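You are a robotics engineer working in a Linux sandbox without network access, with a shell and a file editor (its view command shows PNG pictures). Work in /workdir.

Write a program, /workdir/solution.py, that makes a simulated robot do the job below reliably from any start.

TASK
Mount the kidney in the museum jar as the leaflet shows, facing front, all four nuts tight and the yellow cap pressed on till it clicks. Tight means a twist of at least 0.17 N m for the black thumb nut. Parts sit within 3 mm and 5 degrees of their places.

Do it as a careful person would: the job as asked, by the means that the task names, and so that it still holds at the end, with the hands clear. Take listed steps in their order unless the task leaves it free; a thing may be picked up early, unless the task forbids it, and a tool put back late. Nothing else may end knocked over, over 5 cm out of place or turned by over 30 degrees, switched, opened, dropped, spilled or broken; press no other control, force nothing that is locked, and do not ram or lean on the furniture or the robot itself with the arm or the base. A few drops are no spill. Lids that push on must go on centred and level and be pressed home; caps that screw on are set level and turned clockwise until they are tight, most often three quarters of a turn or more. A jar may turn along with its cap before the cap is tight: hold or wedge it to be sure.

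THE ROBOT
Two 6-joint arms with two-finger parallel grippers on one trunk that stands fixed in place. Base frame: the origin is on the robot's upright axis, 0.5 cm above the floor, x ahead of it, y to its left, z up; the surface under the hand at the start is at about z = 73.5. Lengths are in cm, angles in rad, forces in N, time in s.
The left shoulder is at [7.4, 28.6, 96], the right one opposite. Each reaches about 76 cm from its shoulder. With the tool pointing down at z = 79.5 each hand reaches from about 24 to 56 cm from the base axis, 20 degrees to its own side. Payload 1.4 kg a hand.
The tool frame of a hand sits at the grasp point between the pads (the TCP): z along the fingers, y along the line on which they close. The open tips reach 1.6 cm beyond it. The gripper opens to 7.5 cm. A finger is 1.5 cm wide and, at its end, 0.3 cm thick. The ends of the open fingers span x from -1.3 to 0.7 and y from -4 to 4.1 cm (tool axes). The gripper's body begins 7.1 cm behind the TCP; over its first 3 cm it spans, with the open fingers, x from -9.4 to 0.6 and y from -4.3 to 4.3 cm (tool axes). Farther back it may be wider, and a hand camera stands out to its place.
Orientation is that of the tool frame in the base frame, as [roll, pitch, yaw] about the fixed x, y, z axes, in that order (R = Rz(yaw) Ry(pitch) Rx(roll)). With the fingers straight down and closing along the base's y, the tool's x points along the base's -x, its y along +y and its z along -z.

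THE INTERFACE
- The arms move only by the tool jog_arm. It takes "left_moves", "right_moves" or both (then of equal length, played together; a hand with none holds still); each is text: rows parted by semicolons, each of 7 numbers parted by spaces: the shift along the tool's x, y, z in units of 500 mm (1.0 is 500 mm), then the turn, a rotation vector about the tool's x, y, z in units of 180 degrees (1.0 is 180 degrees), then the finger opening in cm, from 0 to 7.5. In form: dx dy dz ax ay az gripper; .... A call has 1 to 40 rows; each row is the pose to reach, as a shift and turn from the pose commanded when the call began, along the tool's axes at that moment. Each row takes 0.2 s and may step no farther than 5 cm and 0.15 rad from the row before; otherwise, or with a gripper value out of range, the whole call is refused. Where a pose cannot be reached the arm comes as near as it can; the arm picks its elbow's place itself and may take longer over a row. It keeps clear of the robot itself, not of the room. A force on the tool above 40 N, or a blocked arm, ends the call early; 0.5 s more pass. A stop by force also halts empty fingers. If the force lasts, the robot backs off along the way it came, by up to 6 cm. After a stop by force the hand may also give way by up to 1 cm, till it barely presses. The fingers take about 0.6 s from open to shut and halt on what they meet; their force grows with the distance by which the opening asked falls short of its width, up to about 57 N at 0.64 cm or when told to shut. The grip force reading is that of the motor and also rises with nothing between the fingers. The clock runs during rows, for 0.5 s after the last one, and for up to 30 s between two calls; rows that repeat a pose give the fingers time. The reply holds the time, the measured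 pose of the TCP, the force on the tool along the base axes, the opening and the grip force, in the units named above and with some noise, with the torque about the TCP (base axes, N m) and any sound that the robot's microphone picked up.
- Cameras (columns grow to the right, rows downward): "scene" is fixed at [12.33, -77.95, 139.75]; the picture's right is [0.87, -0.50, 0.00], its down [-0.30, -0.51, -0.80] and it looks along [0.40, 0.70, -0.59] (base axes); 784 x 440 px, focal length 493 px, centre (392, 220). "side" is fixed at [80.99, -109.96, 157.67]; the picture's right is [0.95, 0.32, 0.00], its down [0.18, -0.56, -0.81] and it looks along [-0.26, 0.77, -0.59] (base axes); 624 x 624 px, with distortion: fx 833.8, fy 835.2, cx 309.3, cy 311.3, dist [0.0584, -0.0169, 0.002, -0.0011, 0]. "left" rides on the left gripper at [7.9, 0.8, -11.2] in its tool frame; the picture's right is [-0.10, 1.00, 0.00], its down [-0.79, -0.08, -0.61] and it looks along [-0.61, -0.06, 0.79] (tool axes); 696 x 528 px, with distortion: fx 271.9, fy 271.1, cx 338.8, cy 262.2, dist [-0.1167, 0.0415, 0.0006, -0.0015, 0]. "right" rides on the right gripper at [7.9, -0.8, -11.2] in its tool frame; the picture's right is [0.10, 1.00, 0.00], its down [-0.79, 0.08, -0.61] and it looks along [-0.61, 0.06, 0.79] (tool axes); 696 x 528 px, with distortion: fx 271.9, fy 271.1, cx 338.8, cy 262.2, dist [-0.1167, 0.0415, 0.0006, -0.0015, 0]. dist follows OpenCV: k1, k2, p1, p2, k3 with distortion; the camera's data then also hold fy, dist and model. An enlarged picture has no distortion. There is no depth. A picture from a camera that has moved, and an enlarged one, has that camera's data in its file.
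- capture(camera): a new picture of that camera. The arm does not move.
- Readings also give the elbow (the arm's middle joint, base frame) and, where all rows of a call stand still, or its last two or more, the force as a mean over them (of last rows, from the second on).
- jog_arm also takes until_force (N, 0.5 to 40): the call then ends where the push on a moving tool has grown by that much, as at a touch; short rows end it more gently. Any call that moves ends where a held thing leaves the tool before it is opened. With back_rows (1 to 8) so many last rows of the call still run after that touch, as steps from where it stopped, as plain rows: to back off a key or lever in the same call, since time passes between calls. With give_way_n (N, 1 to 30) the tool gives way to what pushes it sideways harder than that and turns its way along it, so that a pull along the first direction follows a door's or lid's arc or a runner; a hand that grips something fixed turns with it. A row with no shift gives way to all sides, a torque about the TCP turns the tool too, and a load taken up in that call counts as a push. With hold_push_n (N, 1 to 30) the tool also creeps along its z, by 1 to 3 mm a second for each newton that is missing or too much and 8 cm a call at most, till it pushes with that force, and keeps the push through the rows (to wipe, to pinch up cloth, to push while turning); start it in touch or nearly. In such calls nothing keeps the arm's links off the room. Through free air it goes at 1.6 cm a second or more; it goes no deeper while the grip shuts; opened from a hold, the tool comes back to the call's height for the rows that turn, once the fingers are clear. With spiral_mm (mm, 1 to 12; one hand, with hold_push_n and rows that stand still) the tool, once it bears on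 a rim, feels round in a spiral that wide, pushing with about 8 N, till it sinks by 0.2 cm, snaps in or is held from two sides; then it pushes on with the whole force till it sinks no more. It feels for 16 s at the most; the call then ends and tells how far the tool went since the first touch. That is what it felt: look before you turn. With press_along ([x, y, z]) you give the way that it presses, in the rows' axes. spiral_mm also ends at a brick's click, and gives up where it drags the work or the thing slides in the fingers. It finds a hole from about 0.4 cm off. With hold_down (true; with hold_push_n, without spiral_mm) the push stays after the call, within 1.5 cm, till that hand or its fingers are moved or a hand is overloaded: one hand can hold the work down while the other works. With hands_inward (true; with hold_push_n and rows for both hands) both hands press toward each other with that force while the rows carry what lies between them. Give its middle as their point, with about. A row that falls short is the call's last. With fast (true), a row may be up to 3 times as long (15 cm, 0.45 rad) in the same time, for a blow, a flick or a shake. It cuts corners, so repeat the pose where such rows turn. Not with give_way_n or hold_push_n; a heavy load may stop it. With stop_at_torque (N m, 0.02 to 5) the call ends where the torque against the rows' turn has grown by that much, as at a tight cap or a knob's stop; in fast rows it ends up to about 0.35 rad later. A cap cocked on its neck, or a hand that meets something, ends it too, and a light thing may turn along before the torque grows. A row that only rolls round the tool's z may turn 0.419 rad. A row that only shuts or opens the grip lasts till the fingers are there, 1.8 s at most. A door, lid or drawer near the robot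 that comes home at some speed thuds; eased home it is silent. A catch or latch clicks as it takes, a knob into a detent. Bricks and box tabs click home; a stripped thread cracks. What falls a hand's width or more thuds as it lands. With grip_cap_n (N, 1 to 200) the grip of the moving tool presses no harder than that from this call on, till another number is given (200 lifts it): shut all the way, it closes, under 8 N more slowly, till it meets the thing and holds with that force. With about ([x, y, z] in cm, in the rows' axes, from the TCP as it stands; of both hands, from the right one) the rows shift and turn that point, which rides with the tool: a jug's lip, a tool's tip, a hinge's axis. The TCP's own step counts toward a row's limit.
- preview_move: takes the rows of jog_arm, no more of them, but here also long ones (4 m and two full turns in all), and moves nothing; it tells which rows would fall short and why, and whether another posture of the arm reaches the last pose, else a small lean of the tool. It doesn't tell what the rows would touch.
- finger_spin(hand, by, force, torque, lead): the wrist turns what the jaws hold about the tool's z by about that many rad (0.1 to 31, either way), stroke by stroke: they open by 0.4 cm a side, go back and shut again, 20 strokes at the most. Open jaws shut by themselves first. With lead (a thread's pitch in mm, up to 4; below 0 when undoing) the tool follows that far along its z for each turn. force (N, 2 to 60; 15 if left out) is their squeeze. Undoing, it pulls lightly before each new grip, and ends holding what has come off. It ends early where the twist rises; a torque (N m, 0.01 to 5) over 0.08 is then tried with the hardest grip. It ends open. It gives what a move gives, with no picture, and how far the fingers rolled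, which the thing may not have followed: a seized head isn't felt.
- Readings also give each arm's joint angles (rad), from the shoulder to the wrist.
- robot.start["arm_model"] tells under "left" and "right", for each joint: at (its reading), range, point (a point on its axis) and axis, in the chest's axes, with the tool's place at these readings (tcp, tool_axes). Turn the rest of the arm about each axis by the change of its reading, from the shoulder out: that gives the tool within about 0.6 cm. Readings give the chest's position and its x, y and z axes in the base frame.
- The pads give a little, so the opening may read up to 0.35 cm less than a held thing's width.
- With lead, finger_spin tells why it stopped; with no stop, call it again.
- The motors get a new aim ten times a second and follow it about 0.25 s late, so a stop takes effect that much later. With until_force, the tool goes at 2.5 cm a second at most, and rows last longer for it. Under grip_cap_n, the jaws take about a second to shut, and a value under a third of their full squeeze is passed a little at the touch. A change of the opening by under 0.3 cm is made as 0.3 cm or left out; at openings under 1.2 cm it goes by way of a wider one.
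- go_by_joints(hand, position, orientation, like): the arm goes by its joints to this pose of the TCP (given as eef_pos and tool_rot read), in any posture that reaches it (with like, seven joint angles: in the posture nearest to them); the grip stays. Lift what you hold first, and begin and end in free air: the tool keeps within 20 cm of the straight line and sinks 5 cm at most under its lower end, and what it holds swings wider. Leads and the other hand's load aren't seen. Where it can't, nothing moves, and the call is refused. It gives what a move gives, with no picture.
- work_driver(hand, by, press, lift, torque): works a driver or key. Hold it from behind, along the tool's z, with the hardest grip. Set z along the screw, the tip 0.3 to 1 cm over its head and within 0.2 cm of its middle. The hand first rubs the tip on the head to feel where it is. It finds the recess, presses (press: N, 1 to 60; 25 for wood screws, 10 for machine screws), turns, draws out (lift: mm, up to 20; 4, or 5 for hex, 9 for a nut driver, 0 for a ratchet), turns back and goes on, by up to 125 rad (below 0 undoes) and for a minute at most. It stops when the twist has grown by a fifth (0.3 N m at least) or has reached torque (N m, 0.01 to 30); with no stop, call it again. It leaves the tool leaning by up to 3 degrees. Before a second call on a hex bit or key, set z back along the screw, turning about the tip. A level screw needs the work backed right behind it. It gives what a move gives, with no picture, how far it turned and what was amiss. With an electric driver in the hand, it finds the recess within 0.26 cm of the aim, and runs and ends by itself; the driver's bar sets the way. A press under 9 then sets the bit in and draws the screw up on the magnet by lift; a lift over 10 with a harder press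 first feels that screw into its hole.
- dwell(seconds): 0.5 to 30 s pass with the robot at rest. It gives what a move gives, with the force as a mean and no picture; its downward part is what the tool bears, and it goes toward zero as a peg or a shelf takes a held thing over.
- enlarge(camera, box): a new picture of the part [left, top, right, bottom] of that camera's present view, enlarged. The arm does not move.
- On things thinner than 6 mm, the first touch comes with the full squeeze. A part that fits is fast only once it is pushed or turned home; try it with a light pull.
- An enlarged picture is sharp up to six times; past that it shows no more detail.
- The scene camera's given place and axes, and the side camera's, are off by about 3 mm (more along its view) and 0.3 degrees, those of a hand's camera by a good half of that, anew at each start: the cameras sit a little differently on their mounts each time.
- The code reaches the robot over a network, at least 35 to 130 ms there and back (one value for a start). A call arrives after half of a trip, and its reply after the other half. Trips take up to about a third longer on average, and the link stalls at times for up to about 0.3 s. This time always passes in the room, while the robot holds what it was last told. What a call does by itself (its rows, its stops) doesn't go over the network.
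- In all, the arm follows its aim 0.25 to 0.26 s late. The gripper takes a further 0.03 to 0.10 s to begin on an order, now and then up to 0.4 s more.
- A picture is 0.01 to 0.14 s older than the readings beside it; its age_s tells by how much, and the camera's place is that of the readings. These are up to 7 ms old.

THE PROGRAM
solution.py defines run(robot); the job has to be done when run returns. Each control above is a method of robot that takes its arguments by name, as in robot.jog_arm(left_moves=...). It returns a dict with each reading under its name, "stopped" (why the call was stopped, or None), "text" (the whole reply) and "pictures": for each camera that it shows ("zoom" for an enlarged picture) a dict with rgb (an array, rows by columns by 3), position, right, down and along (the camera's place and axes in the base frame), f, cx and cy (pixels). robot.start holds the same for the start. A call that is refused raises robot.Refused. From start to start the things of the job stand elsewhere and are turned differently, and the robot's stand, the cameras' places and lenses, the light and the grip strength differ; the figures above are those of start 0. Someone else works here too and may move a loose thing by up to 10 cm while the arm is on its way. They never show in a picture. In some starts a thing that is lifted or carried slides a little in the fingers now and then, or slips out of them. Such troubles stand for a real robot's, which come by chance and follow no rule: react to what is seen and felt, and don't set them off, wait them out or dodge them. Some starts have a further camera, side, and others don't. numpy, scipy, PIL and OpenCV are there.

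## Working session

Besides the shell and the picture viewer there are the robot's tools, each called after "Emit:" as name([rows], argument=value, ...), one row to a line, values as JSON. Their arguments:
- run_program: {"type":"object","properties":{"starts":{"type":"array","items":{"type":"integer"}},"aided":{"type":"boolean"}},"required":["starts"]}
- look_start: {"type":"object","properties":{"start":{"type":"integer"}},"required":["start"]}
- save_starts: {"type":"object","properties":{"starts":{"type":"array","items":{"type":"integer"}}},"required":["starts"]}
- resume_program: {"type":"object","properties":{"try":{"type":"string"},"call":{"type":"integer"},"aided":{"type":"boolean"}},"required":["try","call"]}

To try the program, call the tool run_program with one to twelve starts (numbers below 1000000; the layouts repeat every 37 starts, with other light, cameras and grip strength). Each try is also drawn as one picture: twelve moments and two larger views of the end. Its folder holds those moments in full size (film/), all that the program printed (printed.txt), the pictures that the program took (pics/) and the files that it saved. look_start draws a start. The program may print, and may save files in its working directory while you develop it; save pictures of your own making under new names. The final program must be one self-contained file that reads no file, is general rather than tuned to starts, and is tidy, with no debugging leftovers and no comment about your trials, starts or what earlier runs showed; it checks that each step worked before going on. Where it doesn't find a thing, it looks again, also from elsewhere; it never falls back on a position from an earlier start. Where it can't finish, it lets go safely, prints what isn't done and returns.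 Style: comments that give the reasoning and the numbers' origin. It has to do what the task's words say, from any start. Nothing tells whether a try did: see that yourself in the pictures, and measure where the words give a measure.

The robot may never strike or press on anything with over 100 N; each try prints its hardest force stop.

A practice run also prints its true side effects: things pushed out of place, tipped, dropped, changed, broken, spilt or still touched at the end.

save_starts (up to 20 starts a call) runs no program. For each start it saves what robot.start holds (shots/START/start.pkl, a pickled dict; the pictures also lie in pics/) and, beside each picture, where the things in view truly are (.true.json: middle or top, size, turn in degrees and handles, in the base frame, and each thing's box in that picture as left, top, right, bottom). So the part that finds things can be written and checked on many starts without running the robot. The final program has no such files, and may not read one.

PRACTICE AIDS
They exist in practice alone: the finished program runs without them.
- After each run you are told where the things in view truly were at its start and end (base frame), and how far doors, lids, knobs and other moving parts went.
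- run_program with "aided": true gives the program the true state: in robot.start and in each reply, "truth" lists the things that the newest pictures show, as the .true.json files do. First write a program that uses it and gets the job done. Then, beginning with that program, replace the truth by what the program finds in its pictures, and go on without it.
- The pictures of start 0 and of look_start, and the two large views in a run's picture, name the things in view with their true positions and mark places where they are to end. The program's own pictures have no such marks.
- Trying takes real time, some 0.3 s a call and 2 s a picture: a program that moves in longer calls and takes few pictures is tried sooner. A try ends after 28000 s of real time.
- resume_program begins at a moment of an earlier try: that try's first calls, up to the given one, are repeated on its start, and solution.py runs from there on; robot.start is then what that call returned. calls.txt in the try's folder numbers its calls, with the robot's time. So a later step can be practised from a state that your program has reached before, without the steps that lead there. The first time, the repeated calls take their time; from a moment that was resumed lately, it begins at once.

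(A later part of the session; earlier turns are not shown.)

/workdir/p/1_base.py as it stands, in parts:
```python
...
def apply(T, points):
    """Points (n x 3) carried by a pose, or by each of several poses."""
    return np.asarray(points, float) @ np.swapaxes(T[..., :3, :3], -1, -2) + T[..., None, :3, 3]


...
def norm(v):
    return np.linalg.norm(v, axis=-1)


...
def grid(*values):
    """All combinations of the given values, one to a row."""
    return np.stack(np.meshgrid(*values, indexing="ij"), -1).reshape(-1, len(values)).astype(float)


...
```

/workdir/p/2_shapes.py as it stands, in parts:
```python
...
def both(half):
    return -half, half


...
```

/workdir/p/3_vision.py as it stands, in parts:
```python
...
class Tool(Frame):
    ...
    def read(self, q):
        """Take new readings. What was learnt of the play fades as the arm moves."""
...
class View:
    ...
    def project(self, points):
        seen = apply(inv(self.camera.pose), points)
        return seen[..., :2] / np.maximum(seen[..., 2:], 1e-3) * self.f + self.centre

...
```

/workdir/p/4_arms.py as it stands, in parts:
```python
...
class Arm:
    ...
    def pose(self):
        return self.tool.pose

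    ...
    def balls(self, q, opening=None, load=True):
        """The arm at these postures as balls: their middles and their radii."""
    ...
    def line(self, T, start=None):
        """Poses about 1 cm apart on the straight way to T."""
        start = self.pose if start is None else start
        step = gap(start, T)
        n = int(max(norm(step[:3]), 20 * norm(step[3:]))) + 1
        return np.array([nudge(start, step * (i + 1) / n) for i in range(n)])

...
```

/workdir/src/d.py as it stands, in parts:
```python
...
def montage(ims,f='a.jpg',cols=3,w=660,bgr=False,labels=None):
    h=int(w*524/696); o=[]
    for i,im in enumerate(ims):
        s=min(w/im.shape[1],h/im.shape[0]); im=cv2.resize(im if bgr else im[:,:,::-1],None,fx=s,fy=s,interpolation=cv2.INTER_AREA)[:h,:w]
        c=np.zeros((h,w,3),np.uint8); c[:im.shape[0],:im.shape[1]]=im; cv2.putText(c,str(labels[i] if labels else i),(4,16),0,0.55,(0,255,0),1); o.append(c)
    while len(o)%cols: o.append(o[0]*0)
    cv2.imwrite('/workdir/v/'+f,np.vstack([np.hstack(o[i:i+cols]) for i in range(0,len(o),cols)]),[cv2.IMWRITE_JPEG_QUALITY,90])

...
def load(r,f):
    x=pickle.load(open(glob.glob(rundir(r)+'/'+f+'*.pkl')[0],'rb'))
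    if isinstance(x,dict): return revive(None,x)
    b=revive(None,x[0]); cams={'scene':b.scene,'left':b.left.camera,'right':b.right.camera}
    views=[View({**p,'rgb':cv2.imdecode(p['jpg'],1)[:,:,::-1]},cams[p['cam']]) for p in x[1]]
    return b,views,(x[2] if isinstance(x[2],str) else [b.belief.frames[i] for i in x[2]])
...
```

Emit:
run_program(starts=[13,20])

```text
start 13: the program ran to its end; ended at 165 s after 173 calls; force stops 0; side effects: none; picture: runs/026_start13/film.png
truly, at the start (base frame, cm): blue backing plate middle [62.9, 24.6, 80.3], turned -63.0 degrees; kidney mount middle [56.6, 21.3, 80.3], turned -63.0 degrees; red fibre gasket middle [38.3, 27.5, 75.5], turned -55.0 degrees; clear jar lid middle [61.8, -32.4, 75.3], turned -66.0 degrees; black thumb nut middle [50.7, -12.2, 74.6], turned 3.0 degrees; black thumb nut middle [35.0, -18.9, 74.6], turned -140.0 degrees; black thumb nut middle [55.2, -16.5, 74.6], turned 10.0 degrees; black thumb nut middle [51.0, -20.7, 74.6], turned 115.0 degrees; yellow filler cap middle [49.0, -33.7, 74.7], turned -30.0 degrees; gasket rest middle [38.3, 27.5, 74.6], turned -55.0 degrees; museum jar middle [51.3, 0.1, 82.3], turned -83.0 degrees; plate holder middle [59.7, 22.9, 75.6], turned -63.0 degrees
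truly, at the end (base frame, cm): blue backing plate middle [53.2, 0.3, 81.7], turned -83.0 degrees; kidney mount middle [50.7, 0.0, 81.7], turned -83.0 degrees; red fibre gasket middle [38.3, 27.5, 75.5], turned -55.0 degrees; clear jar lid middle [61.8, -32.4, 75.3], turned -66.0 degrees; black thumb nut middle [50.7, -12.2, 74.6], turned 3.0 degrees; black thumb nut middle [35.0, -18.9, 74.6], turned -140.0 degrees; black thumb nut middle [55.2, -16.5, 74.6], turned 10.0 degrees; black thumb nut middle [51.0, -20.7, 74.6], turned 115.0 degrees; yellow filler cap middle [49.0, -33.7, 74.7], turned -30.0 degrees; museum jar middle [51.3, 0.1, 82.3], turned -83.0 degrees; plate holder middle [59.6, 22.9, 75.6], turned -63.0 degrees; gasket rest middle [38.3, 27.5, 74.6], turned -55.0 degrees

start 20: the program ran to its end; ended at 136 s after 104 calls; force stops 0; side effects: none; picture: runs/026_start20/film.png
truly, at the start (base frame, cm): blue backing plate middle [70.9, 17.6, 79.6], turned -102.0 degrees; kidney mount middle [64.0, 19.1, 79.6], turned -102.0 degrees; red fibre gasket middle [39.9, 27.5, 74.8], turned -75.0 degrees; clear jar lid middle [59.3, -23.8, 74.6], turned -21.0 degrees; black thumb nut middle [33.1, -12.8, 73.9], turned 9.0 degrees; black thumb nut middle [33.1, -22.1, 73.9], turned 62.0 degrees; black thumb nut middle [43.0, -1.5, 73.9], turned 11.0 degrees; black thumb nut middle [41.4, -13.2, 73.9], turned 5.0 degrees; yellow filler cap middle [50.6, -36.6, 74.0], turned 15.0 degrees; museum jar middle [53.0, 0.0, 81.6], turned -93.0 degrees; gasket rest middle [39.9, 27.5, 73.9], turned -75.0 degrees
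truly, at the end (base frame, cm): blue backing plate middle [70.3, 12.8, 79.6], turned -80.0 degrees; kidney mount middle [63.6, 10.7, 79.6], turned -80.0 degrees; red fibre gasket middle [39.9, 27.5, 74.8], turned -75.0 degrees; clear jar lid middle [59.3, -23.8, 74.6], turned -21.0 degrees; black thumb nut middle [33.1, -12.8, 73.9], turned 9.0 degrees; black thumb nut middle [33.1, -22.1, 73.9], turned 62.0 degrees; black thumb nut middle [43.0, -1.5, 73.9], turned 11.0 degrees; black thumb nut middle [41.4, -13.2, 73.9], turned 5.0 degrees; yellow filler cap middle [50.6, -36.6, 74.0], turned 15.0 degrees; plate holder middle [66.8, 12.1, 74.9], turned -80.0 degrees; gasket rest middle [39.9, 27.5, 73.9], turned -75.0 degrees; museum jar middle [53.0, 0.0, 81.6], turned -93.0 degrees
Mishap: the holder is not where it was
```

```bash
cd /workdir && sed -n '/STEP 2/,$p' runs/026_start13/log.txt | cut -c1-210; echo; sed -n '/STEP 2/,$p' runs/026_start20/log.txt | cut -c1-230
```

```text
[47 65s] ===== STEP 2 bringing the jar in reach clock 34.9
[47 65s] CHECKPOINT 02
[47 65s] ===== STEP 3 the blue plate in the rear groove clock 34.9
[47 65s] CHECKPOINT 03
[47 65s] grip left 3.6370008799858056 (-2.37 0.00 11.25 | 180.0 57.0 180.0)
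[53 72s] o011 0.6s l:0.87/0.93/0.55 holder (58.87 22.96 -0.00 | 0.0 -0.0 -62.7) d0.78; blue p (-0.02 3.64 0.78 | 0.2 0.0 -0.0) d0.01; kidney (-0.01 -2.40 0.78 | 1.6 0.0 -0.1) d0.01
[59 77s] o012 0.6s l:0.74/0.92/0.55 holder (58.83 22.95 -0.00 | 0.0 -0.0 -62.7) d0.04; blue p (-0.02 3.63 0.78 | 0.2 0.0 0.0) d0.01; kidney (-0.01 -2.41 0.78 | 1.5 0.0 -0.1) d0.01
[63 80s] shut 0.41
[73 99s] o013 0.9s l:0.93/0.77 r:0.94/0.69 s:0.54/0.86 blue p (8.21 0.04 8.17 | -179.7 -56.9 179.8) d0.13; jar (50.26 0.07 0.00 | 0.0 -0.0 -82.9) d0.27
[73 99s] inspect [-0.22 -0.06 12.56  0.15  0.6   0.09] doubt 0.017
[79 106s] o014 0.8s l:0.93/0.75 r:0.93/0.69 s:0.55/0.85 blue p (8.23 0.04 8.16 | -179.7 -57.0 179.8) d0.02; jar (50.27 0.07 0.00 | 0.0 -0.0 -82.9) d0.01
[79 106s] inspect [-0.03  0.07 12.62 -0.03  0.21  0.23] doubt 0.014
[83 111s] o015 0.7s r:0.95/0.64 s:0.55/0.86 blue p (8.20 0.04 8.15 | 179.9 -57.0 -179.7) d0.03; jar (50.27 0.07 0.00 | 0.0 0.0 -83.0) d0.00
[83 111s] inspect [ 0.02  0.16 12.28  0.38 -0.   -0.35] doubt 0.030
[89 118s] o016 0.9s l:0.93/0.73 r:0.94/0.65 s:0.56/0.85 blue p (8.25 0.04 8.15 | -179.8 -57.0 180.0) d0.05; jar (50.30 0.07 0.00 | 0.0 -0.0 -83.0) d0.04
[89 118s] inspect [-0.06  0.01 11.99  0.05  0.09  0.32] doubt 0.013
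[98 128s] lower 11.45 [ 0.   -0.09 11.27 -0.22  0.08 -0.13]
[99 129s] lower 11.10 [ 0.01 -0.06 11.15 -0.11  0.06 -0.19]
[100 130s] lower 10.75 [-0.02 -0.05 10.56 -0.16  0.13 -0.07]
[101 131s] lower 10.40 [ 0.01 -0.01 10.16 -0.01 -0.04  0.09]
[102 132s] lower 9.20 [-0.02 -0.02  9.13  0.    0.07 -0.06]
[103 133s] lower 8.00 [-0.04 -0.02  7.98 -0.25  0.13  0.03]
[104 135s] lower 6.80 [-0.02 -0.    6.91 -0.08  0.01  0.05]
[105 136s] lower 5.60 [-0.05 -0.04  5.73 -0.11  0.04  0.06]
[106 137s] lower 4.40 [-0.04 -0.02  4.52  0.07 -0.05  0.06]
[107 138s] lower 3.20 [-0.01 -0.01  3.37  0.1  -0.09 -0.1 ]
[108 139s] lower 2.00 [-0.15 -0.02  1.93 -0.08  0.24  0.19]
[109 140s] lower 1.80 [-0.01 -0.01  1.92  0.09 -0.08 -0.1 ]
[115 147s] o017 1.4s l:0.58/0.78 r:0.87/0.76 s:0.85/0.88 blue p (0.07 1.95 2.18 | 0.0 -0.4 -0.1) d0.08; jar (50.31 0.08 0.00 | 0.0 -0.0 -83.0) d0.01
[115 147s] inspect [ 0.07 -0.   -0.02  0.05 -0.44 -0.1 ] doubt 0.033
[115 147s] ===== STEP 4 the kidney mount in the front groove clock 103.2
[115 147s] CHECKPOINT 04
[115 147s] grip left 3.605764146752186 (-4.28 0.00 11.38 | 180.0 48.0 180.0)
[121 154s] o018 0.2s l:0.80/0.66 holder (58.61 22.93 -0.00 | -0.0 -0.0 -62.7) d0.02; kidney (-0.01 -2.40 0.78 | 1.5 -0.0 0.0) d0.00
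[124 157s] o019 0.5s l:0.79/0.62 holder (58.65 22.93 -0.00 | 0.0 -0.0 -62.7) d0.04; kidney (-0.00 -2.40 0.78 | 1.5 -0.0 0.0) d0.00
[131 162s] shut 0.45
[145 185s] o020 2.1s l:0.77/0.61/0.81 r:0.65/0.80/0.97 s:0.65/0.83/0.88 kidney (5.43 0.07 10.72 | -179.6 -47.9 -180.0) d0.13; jar (50.39 0.08 0.00 | -0.0 0.0 -83.0) d0.03; blue p (0.01 1.95 2.17 | -0.1 -0.3 -0.
[145 185s] inspect [-0.06 -0.   12.76  0.05  0.1   0.1 ] doubt 0.018
[150 193s] o021 1.2s l:0.73/0.61/0.73 r:0.75/0.77/0.74 s:0.69/0.82/0.88 kidney (5.44 0.07 10.73 | -179.6 -48.0 -180.0) d0.01; jar (50.39 0.07 0.00 | -0.0 0.0 -83.0) d0.01; blue p (0.00 1.94 2.18 | -0.1 -0.2 -0.
[150 193s] inspect [-0.09 -0.02 12.02 -0.11  0.33  0.01] doubt 0.015
[156 200s] lower 11.45 [-0.02 -0.01 11.19 -0.02  0.05  0.01]
[157 201s] lower 11.10 [-0.05 -0.01 10.62 -0.05  0.14  0.03]
[158 202s] lower 10.75 [ 0.04 -0.   10.72  0.13 -0.1  -0.18]
[159 203s] lower 10.40 [-0.03 -0.01  9.96 -0.01  0.07 -0.08]
[160 204s] lower 9.20 [-0.01 -0.04  9.09 -0.03  0.01 -0.02]
[161 205s] lower 8.00 [ 0.01  0.06  8.01  0.2  -0.02 -0.14]
[162 207s] lower 6.80 [ 0.01  0.02  6.73  0.11 -0.05 -0.03]
[163 208s] lower 5.60 [-0.01 -0.03  5.66  0.07 -0.07  0.04]
[164 209s] lower 4.40 [ 0.01 -0.01  4.47  0.11 -0.11  0.03]
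[165 210s] lower 3.20 [ 0.06 -0.03  3.28  0.09 -0.09 -0.04]
[166 211s] lower 2.00 [ 0.03 -0.03  2.02  0.17 -0.11 -0.09]
[167 212s] lower 1.80 [ 0.01 -0.01  1.78 -0.    0.01 -0.06]
[173 219s] o022 2.4s l:0.41/0.75/0.62 r:0.78/0.75/0.63 s:0.65/0.90/0.87 kidney (-0.05 0.39 2.18 | 0.6 0.2 0.5) d0.06; jar (50.38 0.07 0.00 | -0.0 0.0 -83.0) d0.01; blue p (0.00 1.94 2.17 | -0.1 -0.2 -0.1) d0.00
[173 219s] inspect [-0.05  0.03 -0.02  0.61  0.19  0.48] doubt 0.019
[173 219s] ===== STEP 5 putting the holder back clock 164.7
[173 219s] CHECKPOINT 05

[44 60s] ===== STEP 2 bringing the jar in reach clock 34.0
[44 60s] CHECKPOINT 02
[44 61s] ===== STEP 3 the blue plate in the rear groove clock 34.0
[44 61s] CHECKPOINT 03
[44 67s] plan 41 430 20.00023670166975 (np.float64(0.8073187321601372), np.float64(0.6277758040957279))
[48 77s] o010 0.6s l:0.84/0.93/0.61 holder (67.56 18.46 -0.00 | 0.0 -0.0 -102.1) d0.09; blue p (0.01 3.61 0.78 | 0.1 0.0 0.0) d0.01; kidney (-0.00 -2.44 0.78 | 1.4 -0.0 0.1) d0.00
[51 80s] push 0.0 0.0 N [-0.3  -0.2  -0.34]
[52 81s] push 0.4 0.6 N [-0.37 -0.07 -0.2 ]
[53 82s] push 0.7 1.3 N [-0.21 -0.17 -0.21]
[54 83s] push 1.2 1.7 N [ 0.18 -0.1  -0.26]
[55 84s] push 2.1 1.4 N [ 0.1  -0.07 -0.24]
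[56 85s] push 2.9 1.2 N [-0.05 -0.05 -0.18]
[57 86s] push 3.6 1.3 N [ 0.05 -0.11 -0.2 ]
[58 87s] push 4.3 1.2 N [ 0.02 -0.05 -0.22]
[59 88s] push 5.0 1.1 N [-0.17  0.05 -0.16]
[60 89s] push 5.6 1.5 N [ 0.11 -0.07 -0.15]
[61 90s] push 6.3 1.2 N [-0.39  0.11 -0.08]
[67 97s] o011 1.2s l:0.87/-/0.55 r:0.74/0.89/0.66 s:0.82/0.71/0.74 holder (65.97 15.00 0.00 | 0.0 -0.0 -83.3) d0.72; blue p (0.00 3.61 0.78 | -0.1 0.0 0.0) d0.01; kidney (-0.01 -2.43 0.78 | 1.4 -0.0 0.0) d0.01
[67 97s] pushed (-6.38 -3.35 2.40 | 0.0 0.0 -24.0) 6.0 expected (3.05 -0.53 0.00 | 0.0 0.0 28.2) got (3.71 -0.83 0.00 | 0.0 -0.0 18.8)
[67 110s] plan 29 0.6975516081914558 5.454186899355792 (np.float64(0.5505382392403007), np.float64(0.26))
[71 122s] o012 0.5s l:0.87/0.96/0.50 holder (65.94 14.99 0.00 | 0.0 -0.0 -83.3) d0.03; blue p (0.01 3.61 0.78 | -0.0 0.0 0.0) d0.01; kidney (-0.01 -2.43 0.78 | 1.4 0.0 -0.0) d0.00
[90 142s] push 0.0 0.0 N [-1.25  0.17  0.41]
[91 143s] push -0.5 2.5 N [-0.15  0.21  0.36]
[92 144s] push -0.0 2.8 N [-0.56  0.4   0.39]
[93 145s] push 0.1 3.9 N [0.67 0.25 0.32]
[94 146s] push 1.5 2.6 N [-0.57  0.63  0.28]
[95 147s] push 1.6 3.7 N [0.64 0.28 0.13]
[96 148s] push 3.0 2.5 N [0.09 0.67 0.11]
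[101 154s] o013 1.0s r:0.64/0.71/0.18 s:0.85/0.76/0.03 holder (66.95 12.16 0.00 | 0.0 -0.0 -79.4) d0.75; blue p (0.01 3.62 0.78 | -0.0 0.0 0.0) d0.00; kidney (-0.01 -2.43 0.78 | 1.4 0.0 -0.0) d0.00
[101 154s] pushed (-6.38 -3.35 2.40 | 0.0 0.0 0.0) 3.0 expected (2.32 0.25 0.00 | 0.0 0.0 12.5) got (2.94 0.68 -0.00 | 0.0 0.0 3.9)
[101 167s] plan 23 0.5637758040957279 3.5087003867962365 (np.float64(2.565806286282851), np.float64(0.3237758040957278))
[104 176s] o014 0.0s  holder (66.95 12.16 0.00 | 0.0 -0.0 -79.4) d0.00; blue p (0.01 3.62 0.78 | -0.0 0.0 0.0) d0.00; kidney (-0.01 -2.43 0.78 | 1.4 0.0 -0.0) d0.00
[104 176s] TROUBLE the holder is not where it was
```

View /workdir/runs/026_start13/film.png

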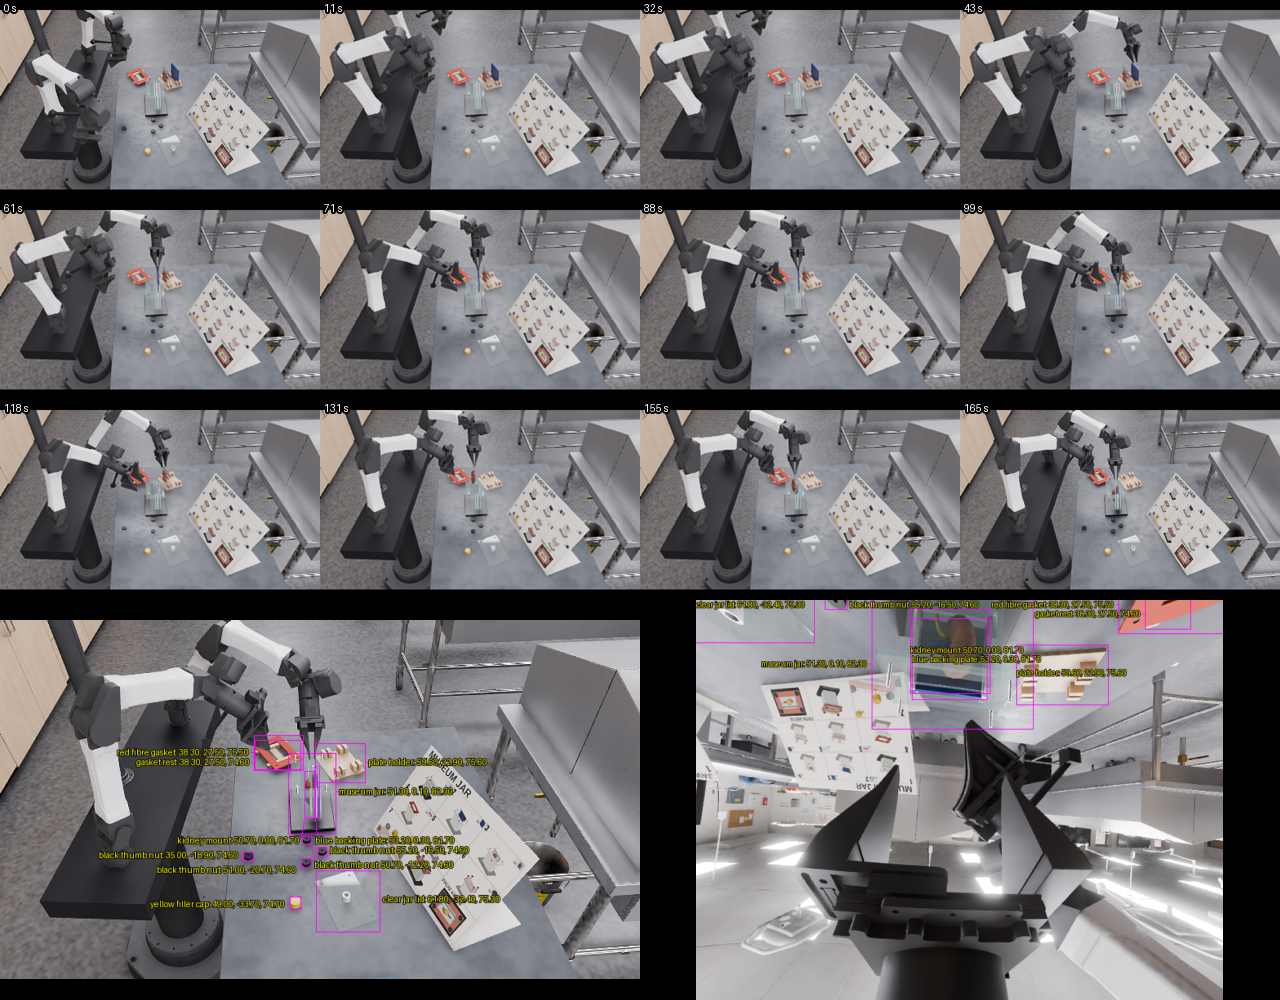

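```bash
cd /workdir && ./m 026.20 3 520 o010 o011_s o012 o013 film/1[01]; ls runs/026_start20/film; sed -n '70,97p' runs/026_start20/calls.txt | cut -c1-260
```

```text
00_0s.png
01_11s.png
02_20s.png
03_31s.png
04_46s.png
05_59s.png
06_65s.png
07_91s.png
08_96s.png
09_108s.png
10_113s.png
11_136s.png
70 88.6 s dwell
71 88.7 s enlarge
72 90.6 s jog_arm
73 91.5 s jog_arm
74 92.6 s jog_arm
75 93.6 s jog_arm
76 94.8 s jog_arm
77 95.7 s jog_arm
78 96.7 s jog_arm
79 97.7 s jog_arm
80 98.6 s jog_arm
81 99.8 s jog_arm
82 100.8 s jog_arm
83 101.7 s jog_arm
84 102.7 s jog_arm
85 103.7 s jog_arm
86 104.6 s jog_arm
87 105.6 s jog_arm
88 106.6 s jog_arm
89 107.5 s jog_arm
90 108.5 s jog_arm
91 109.5 s jog_arm
92 110.4 s jog_arm
93 111.4 s jog_arm
94 112.5 s jog_arm
95 113.5 s jog_arm
96 114.4 s jog_arm
97 115.8 s jog_arm
```

View /workdir/v/m.jpg

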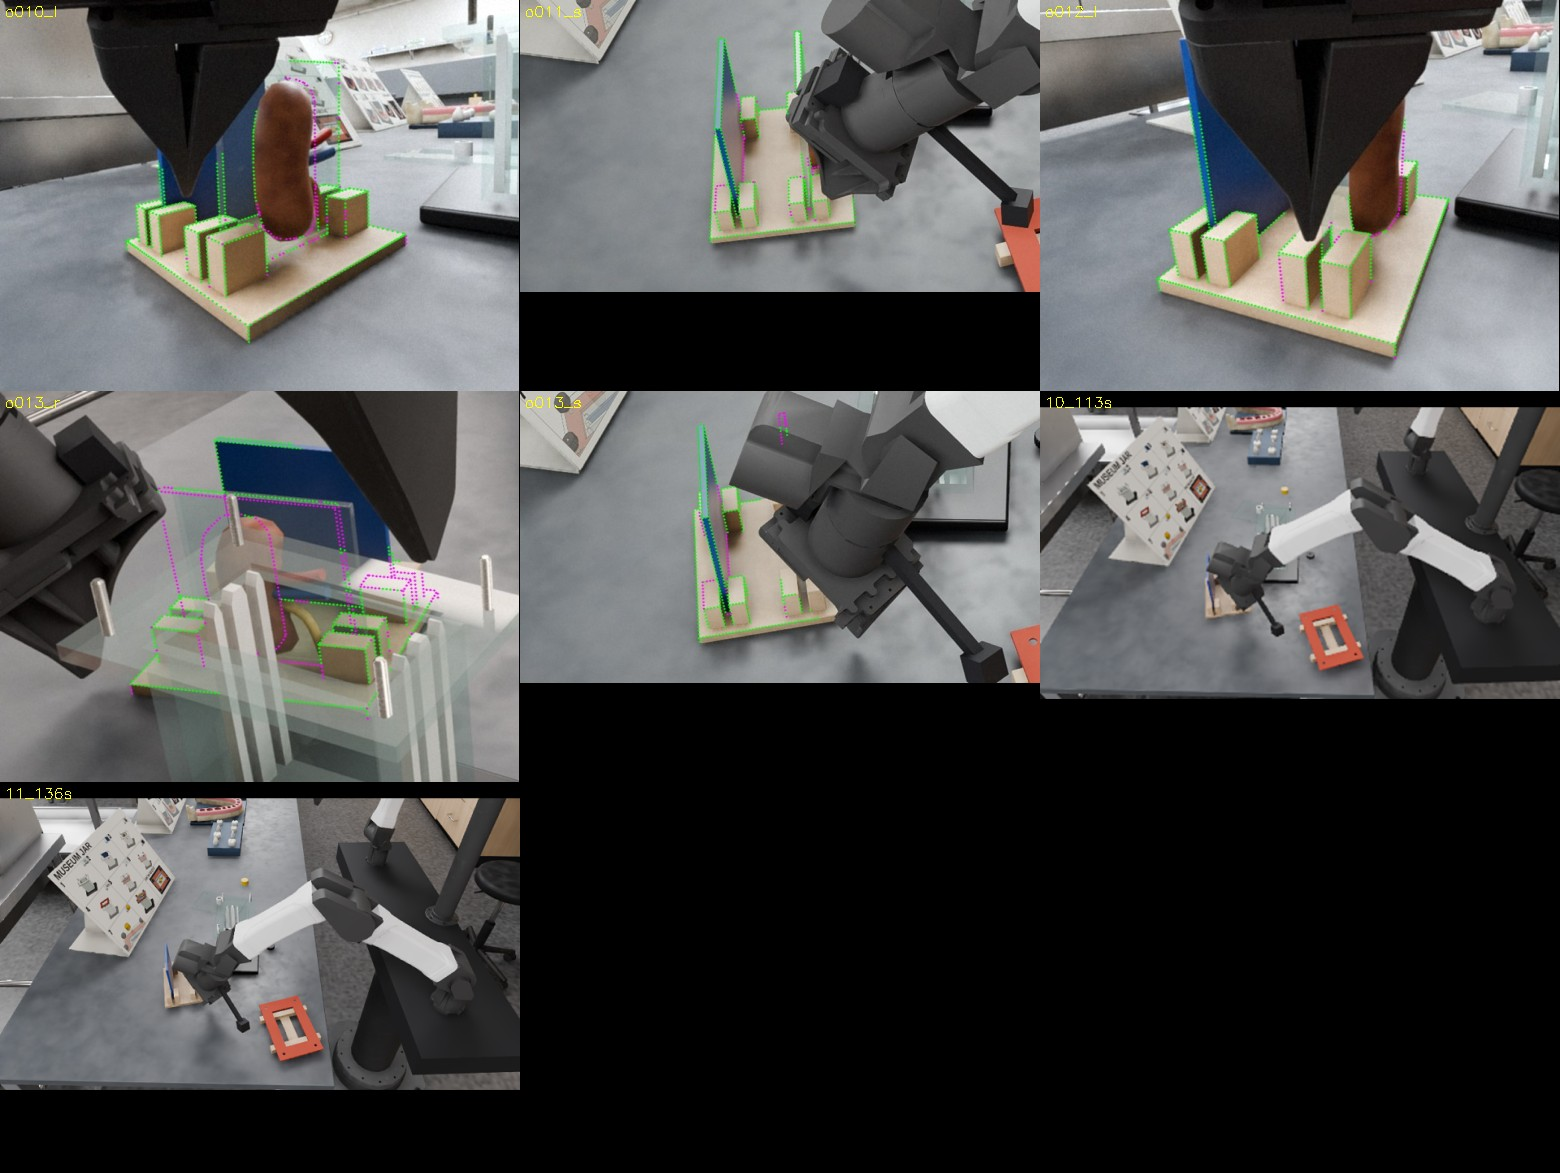

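```bash
cd /workdir && cat > src/e8.py <<'E'
exec(open('/workdir/src/d.py').read())
ims=[]
for r,f,cams in ('026.20','s013','rs'),('026.20','s011','sr'),('026.13','s017','r'),('026.13','s016','s'):
    b,views,th=load(r,f)
    for v in views:
        if v.camera.name[0] not in cams: continue
        im=(255*(v.rgb/255.)**.55).astype(np.uint8); m,rad=b.left.balls(b.left.q,load=False)
        for p,R,w in zip(v.project(m),rad,m):
            cv2.circle(im,tuple(int(x) for x in p),int(max(2,R*v.f/norm(w-v.camera.pose[:3,3]))),(0,255,0),1)
        c=v.project(apply(b.left.pose,grid((-9.4,.6),both(4.3),(-7.1,-10.1)))).astype(int)
        for i in range(8):
            for j in 1,2,4:
                cv2.line(im,tuple(c[i].tolist()),tuple(c[i^j].tolist()),(255,0,0),1)
        ims.append(im)
montage(ims,'a.jpg',2,780)
E
python3 src/e8.py
```

```text
(no output)
```

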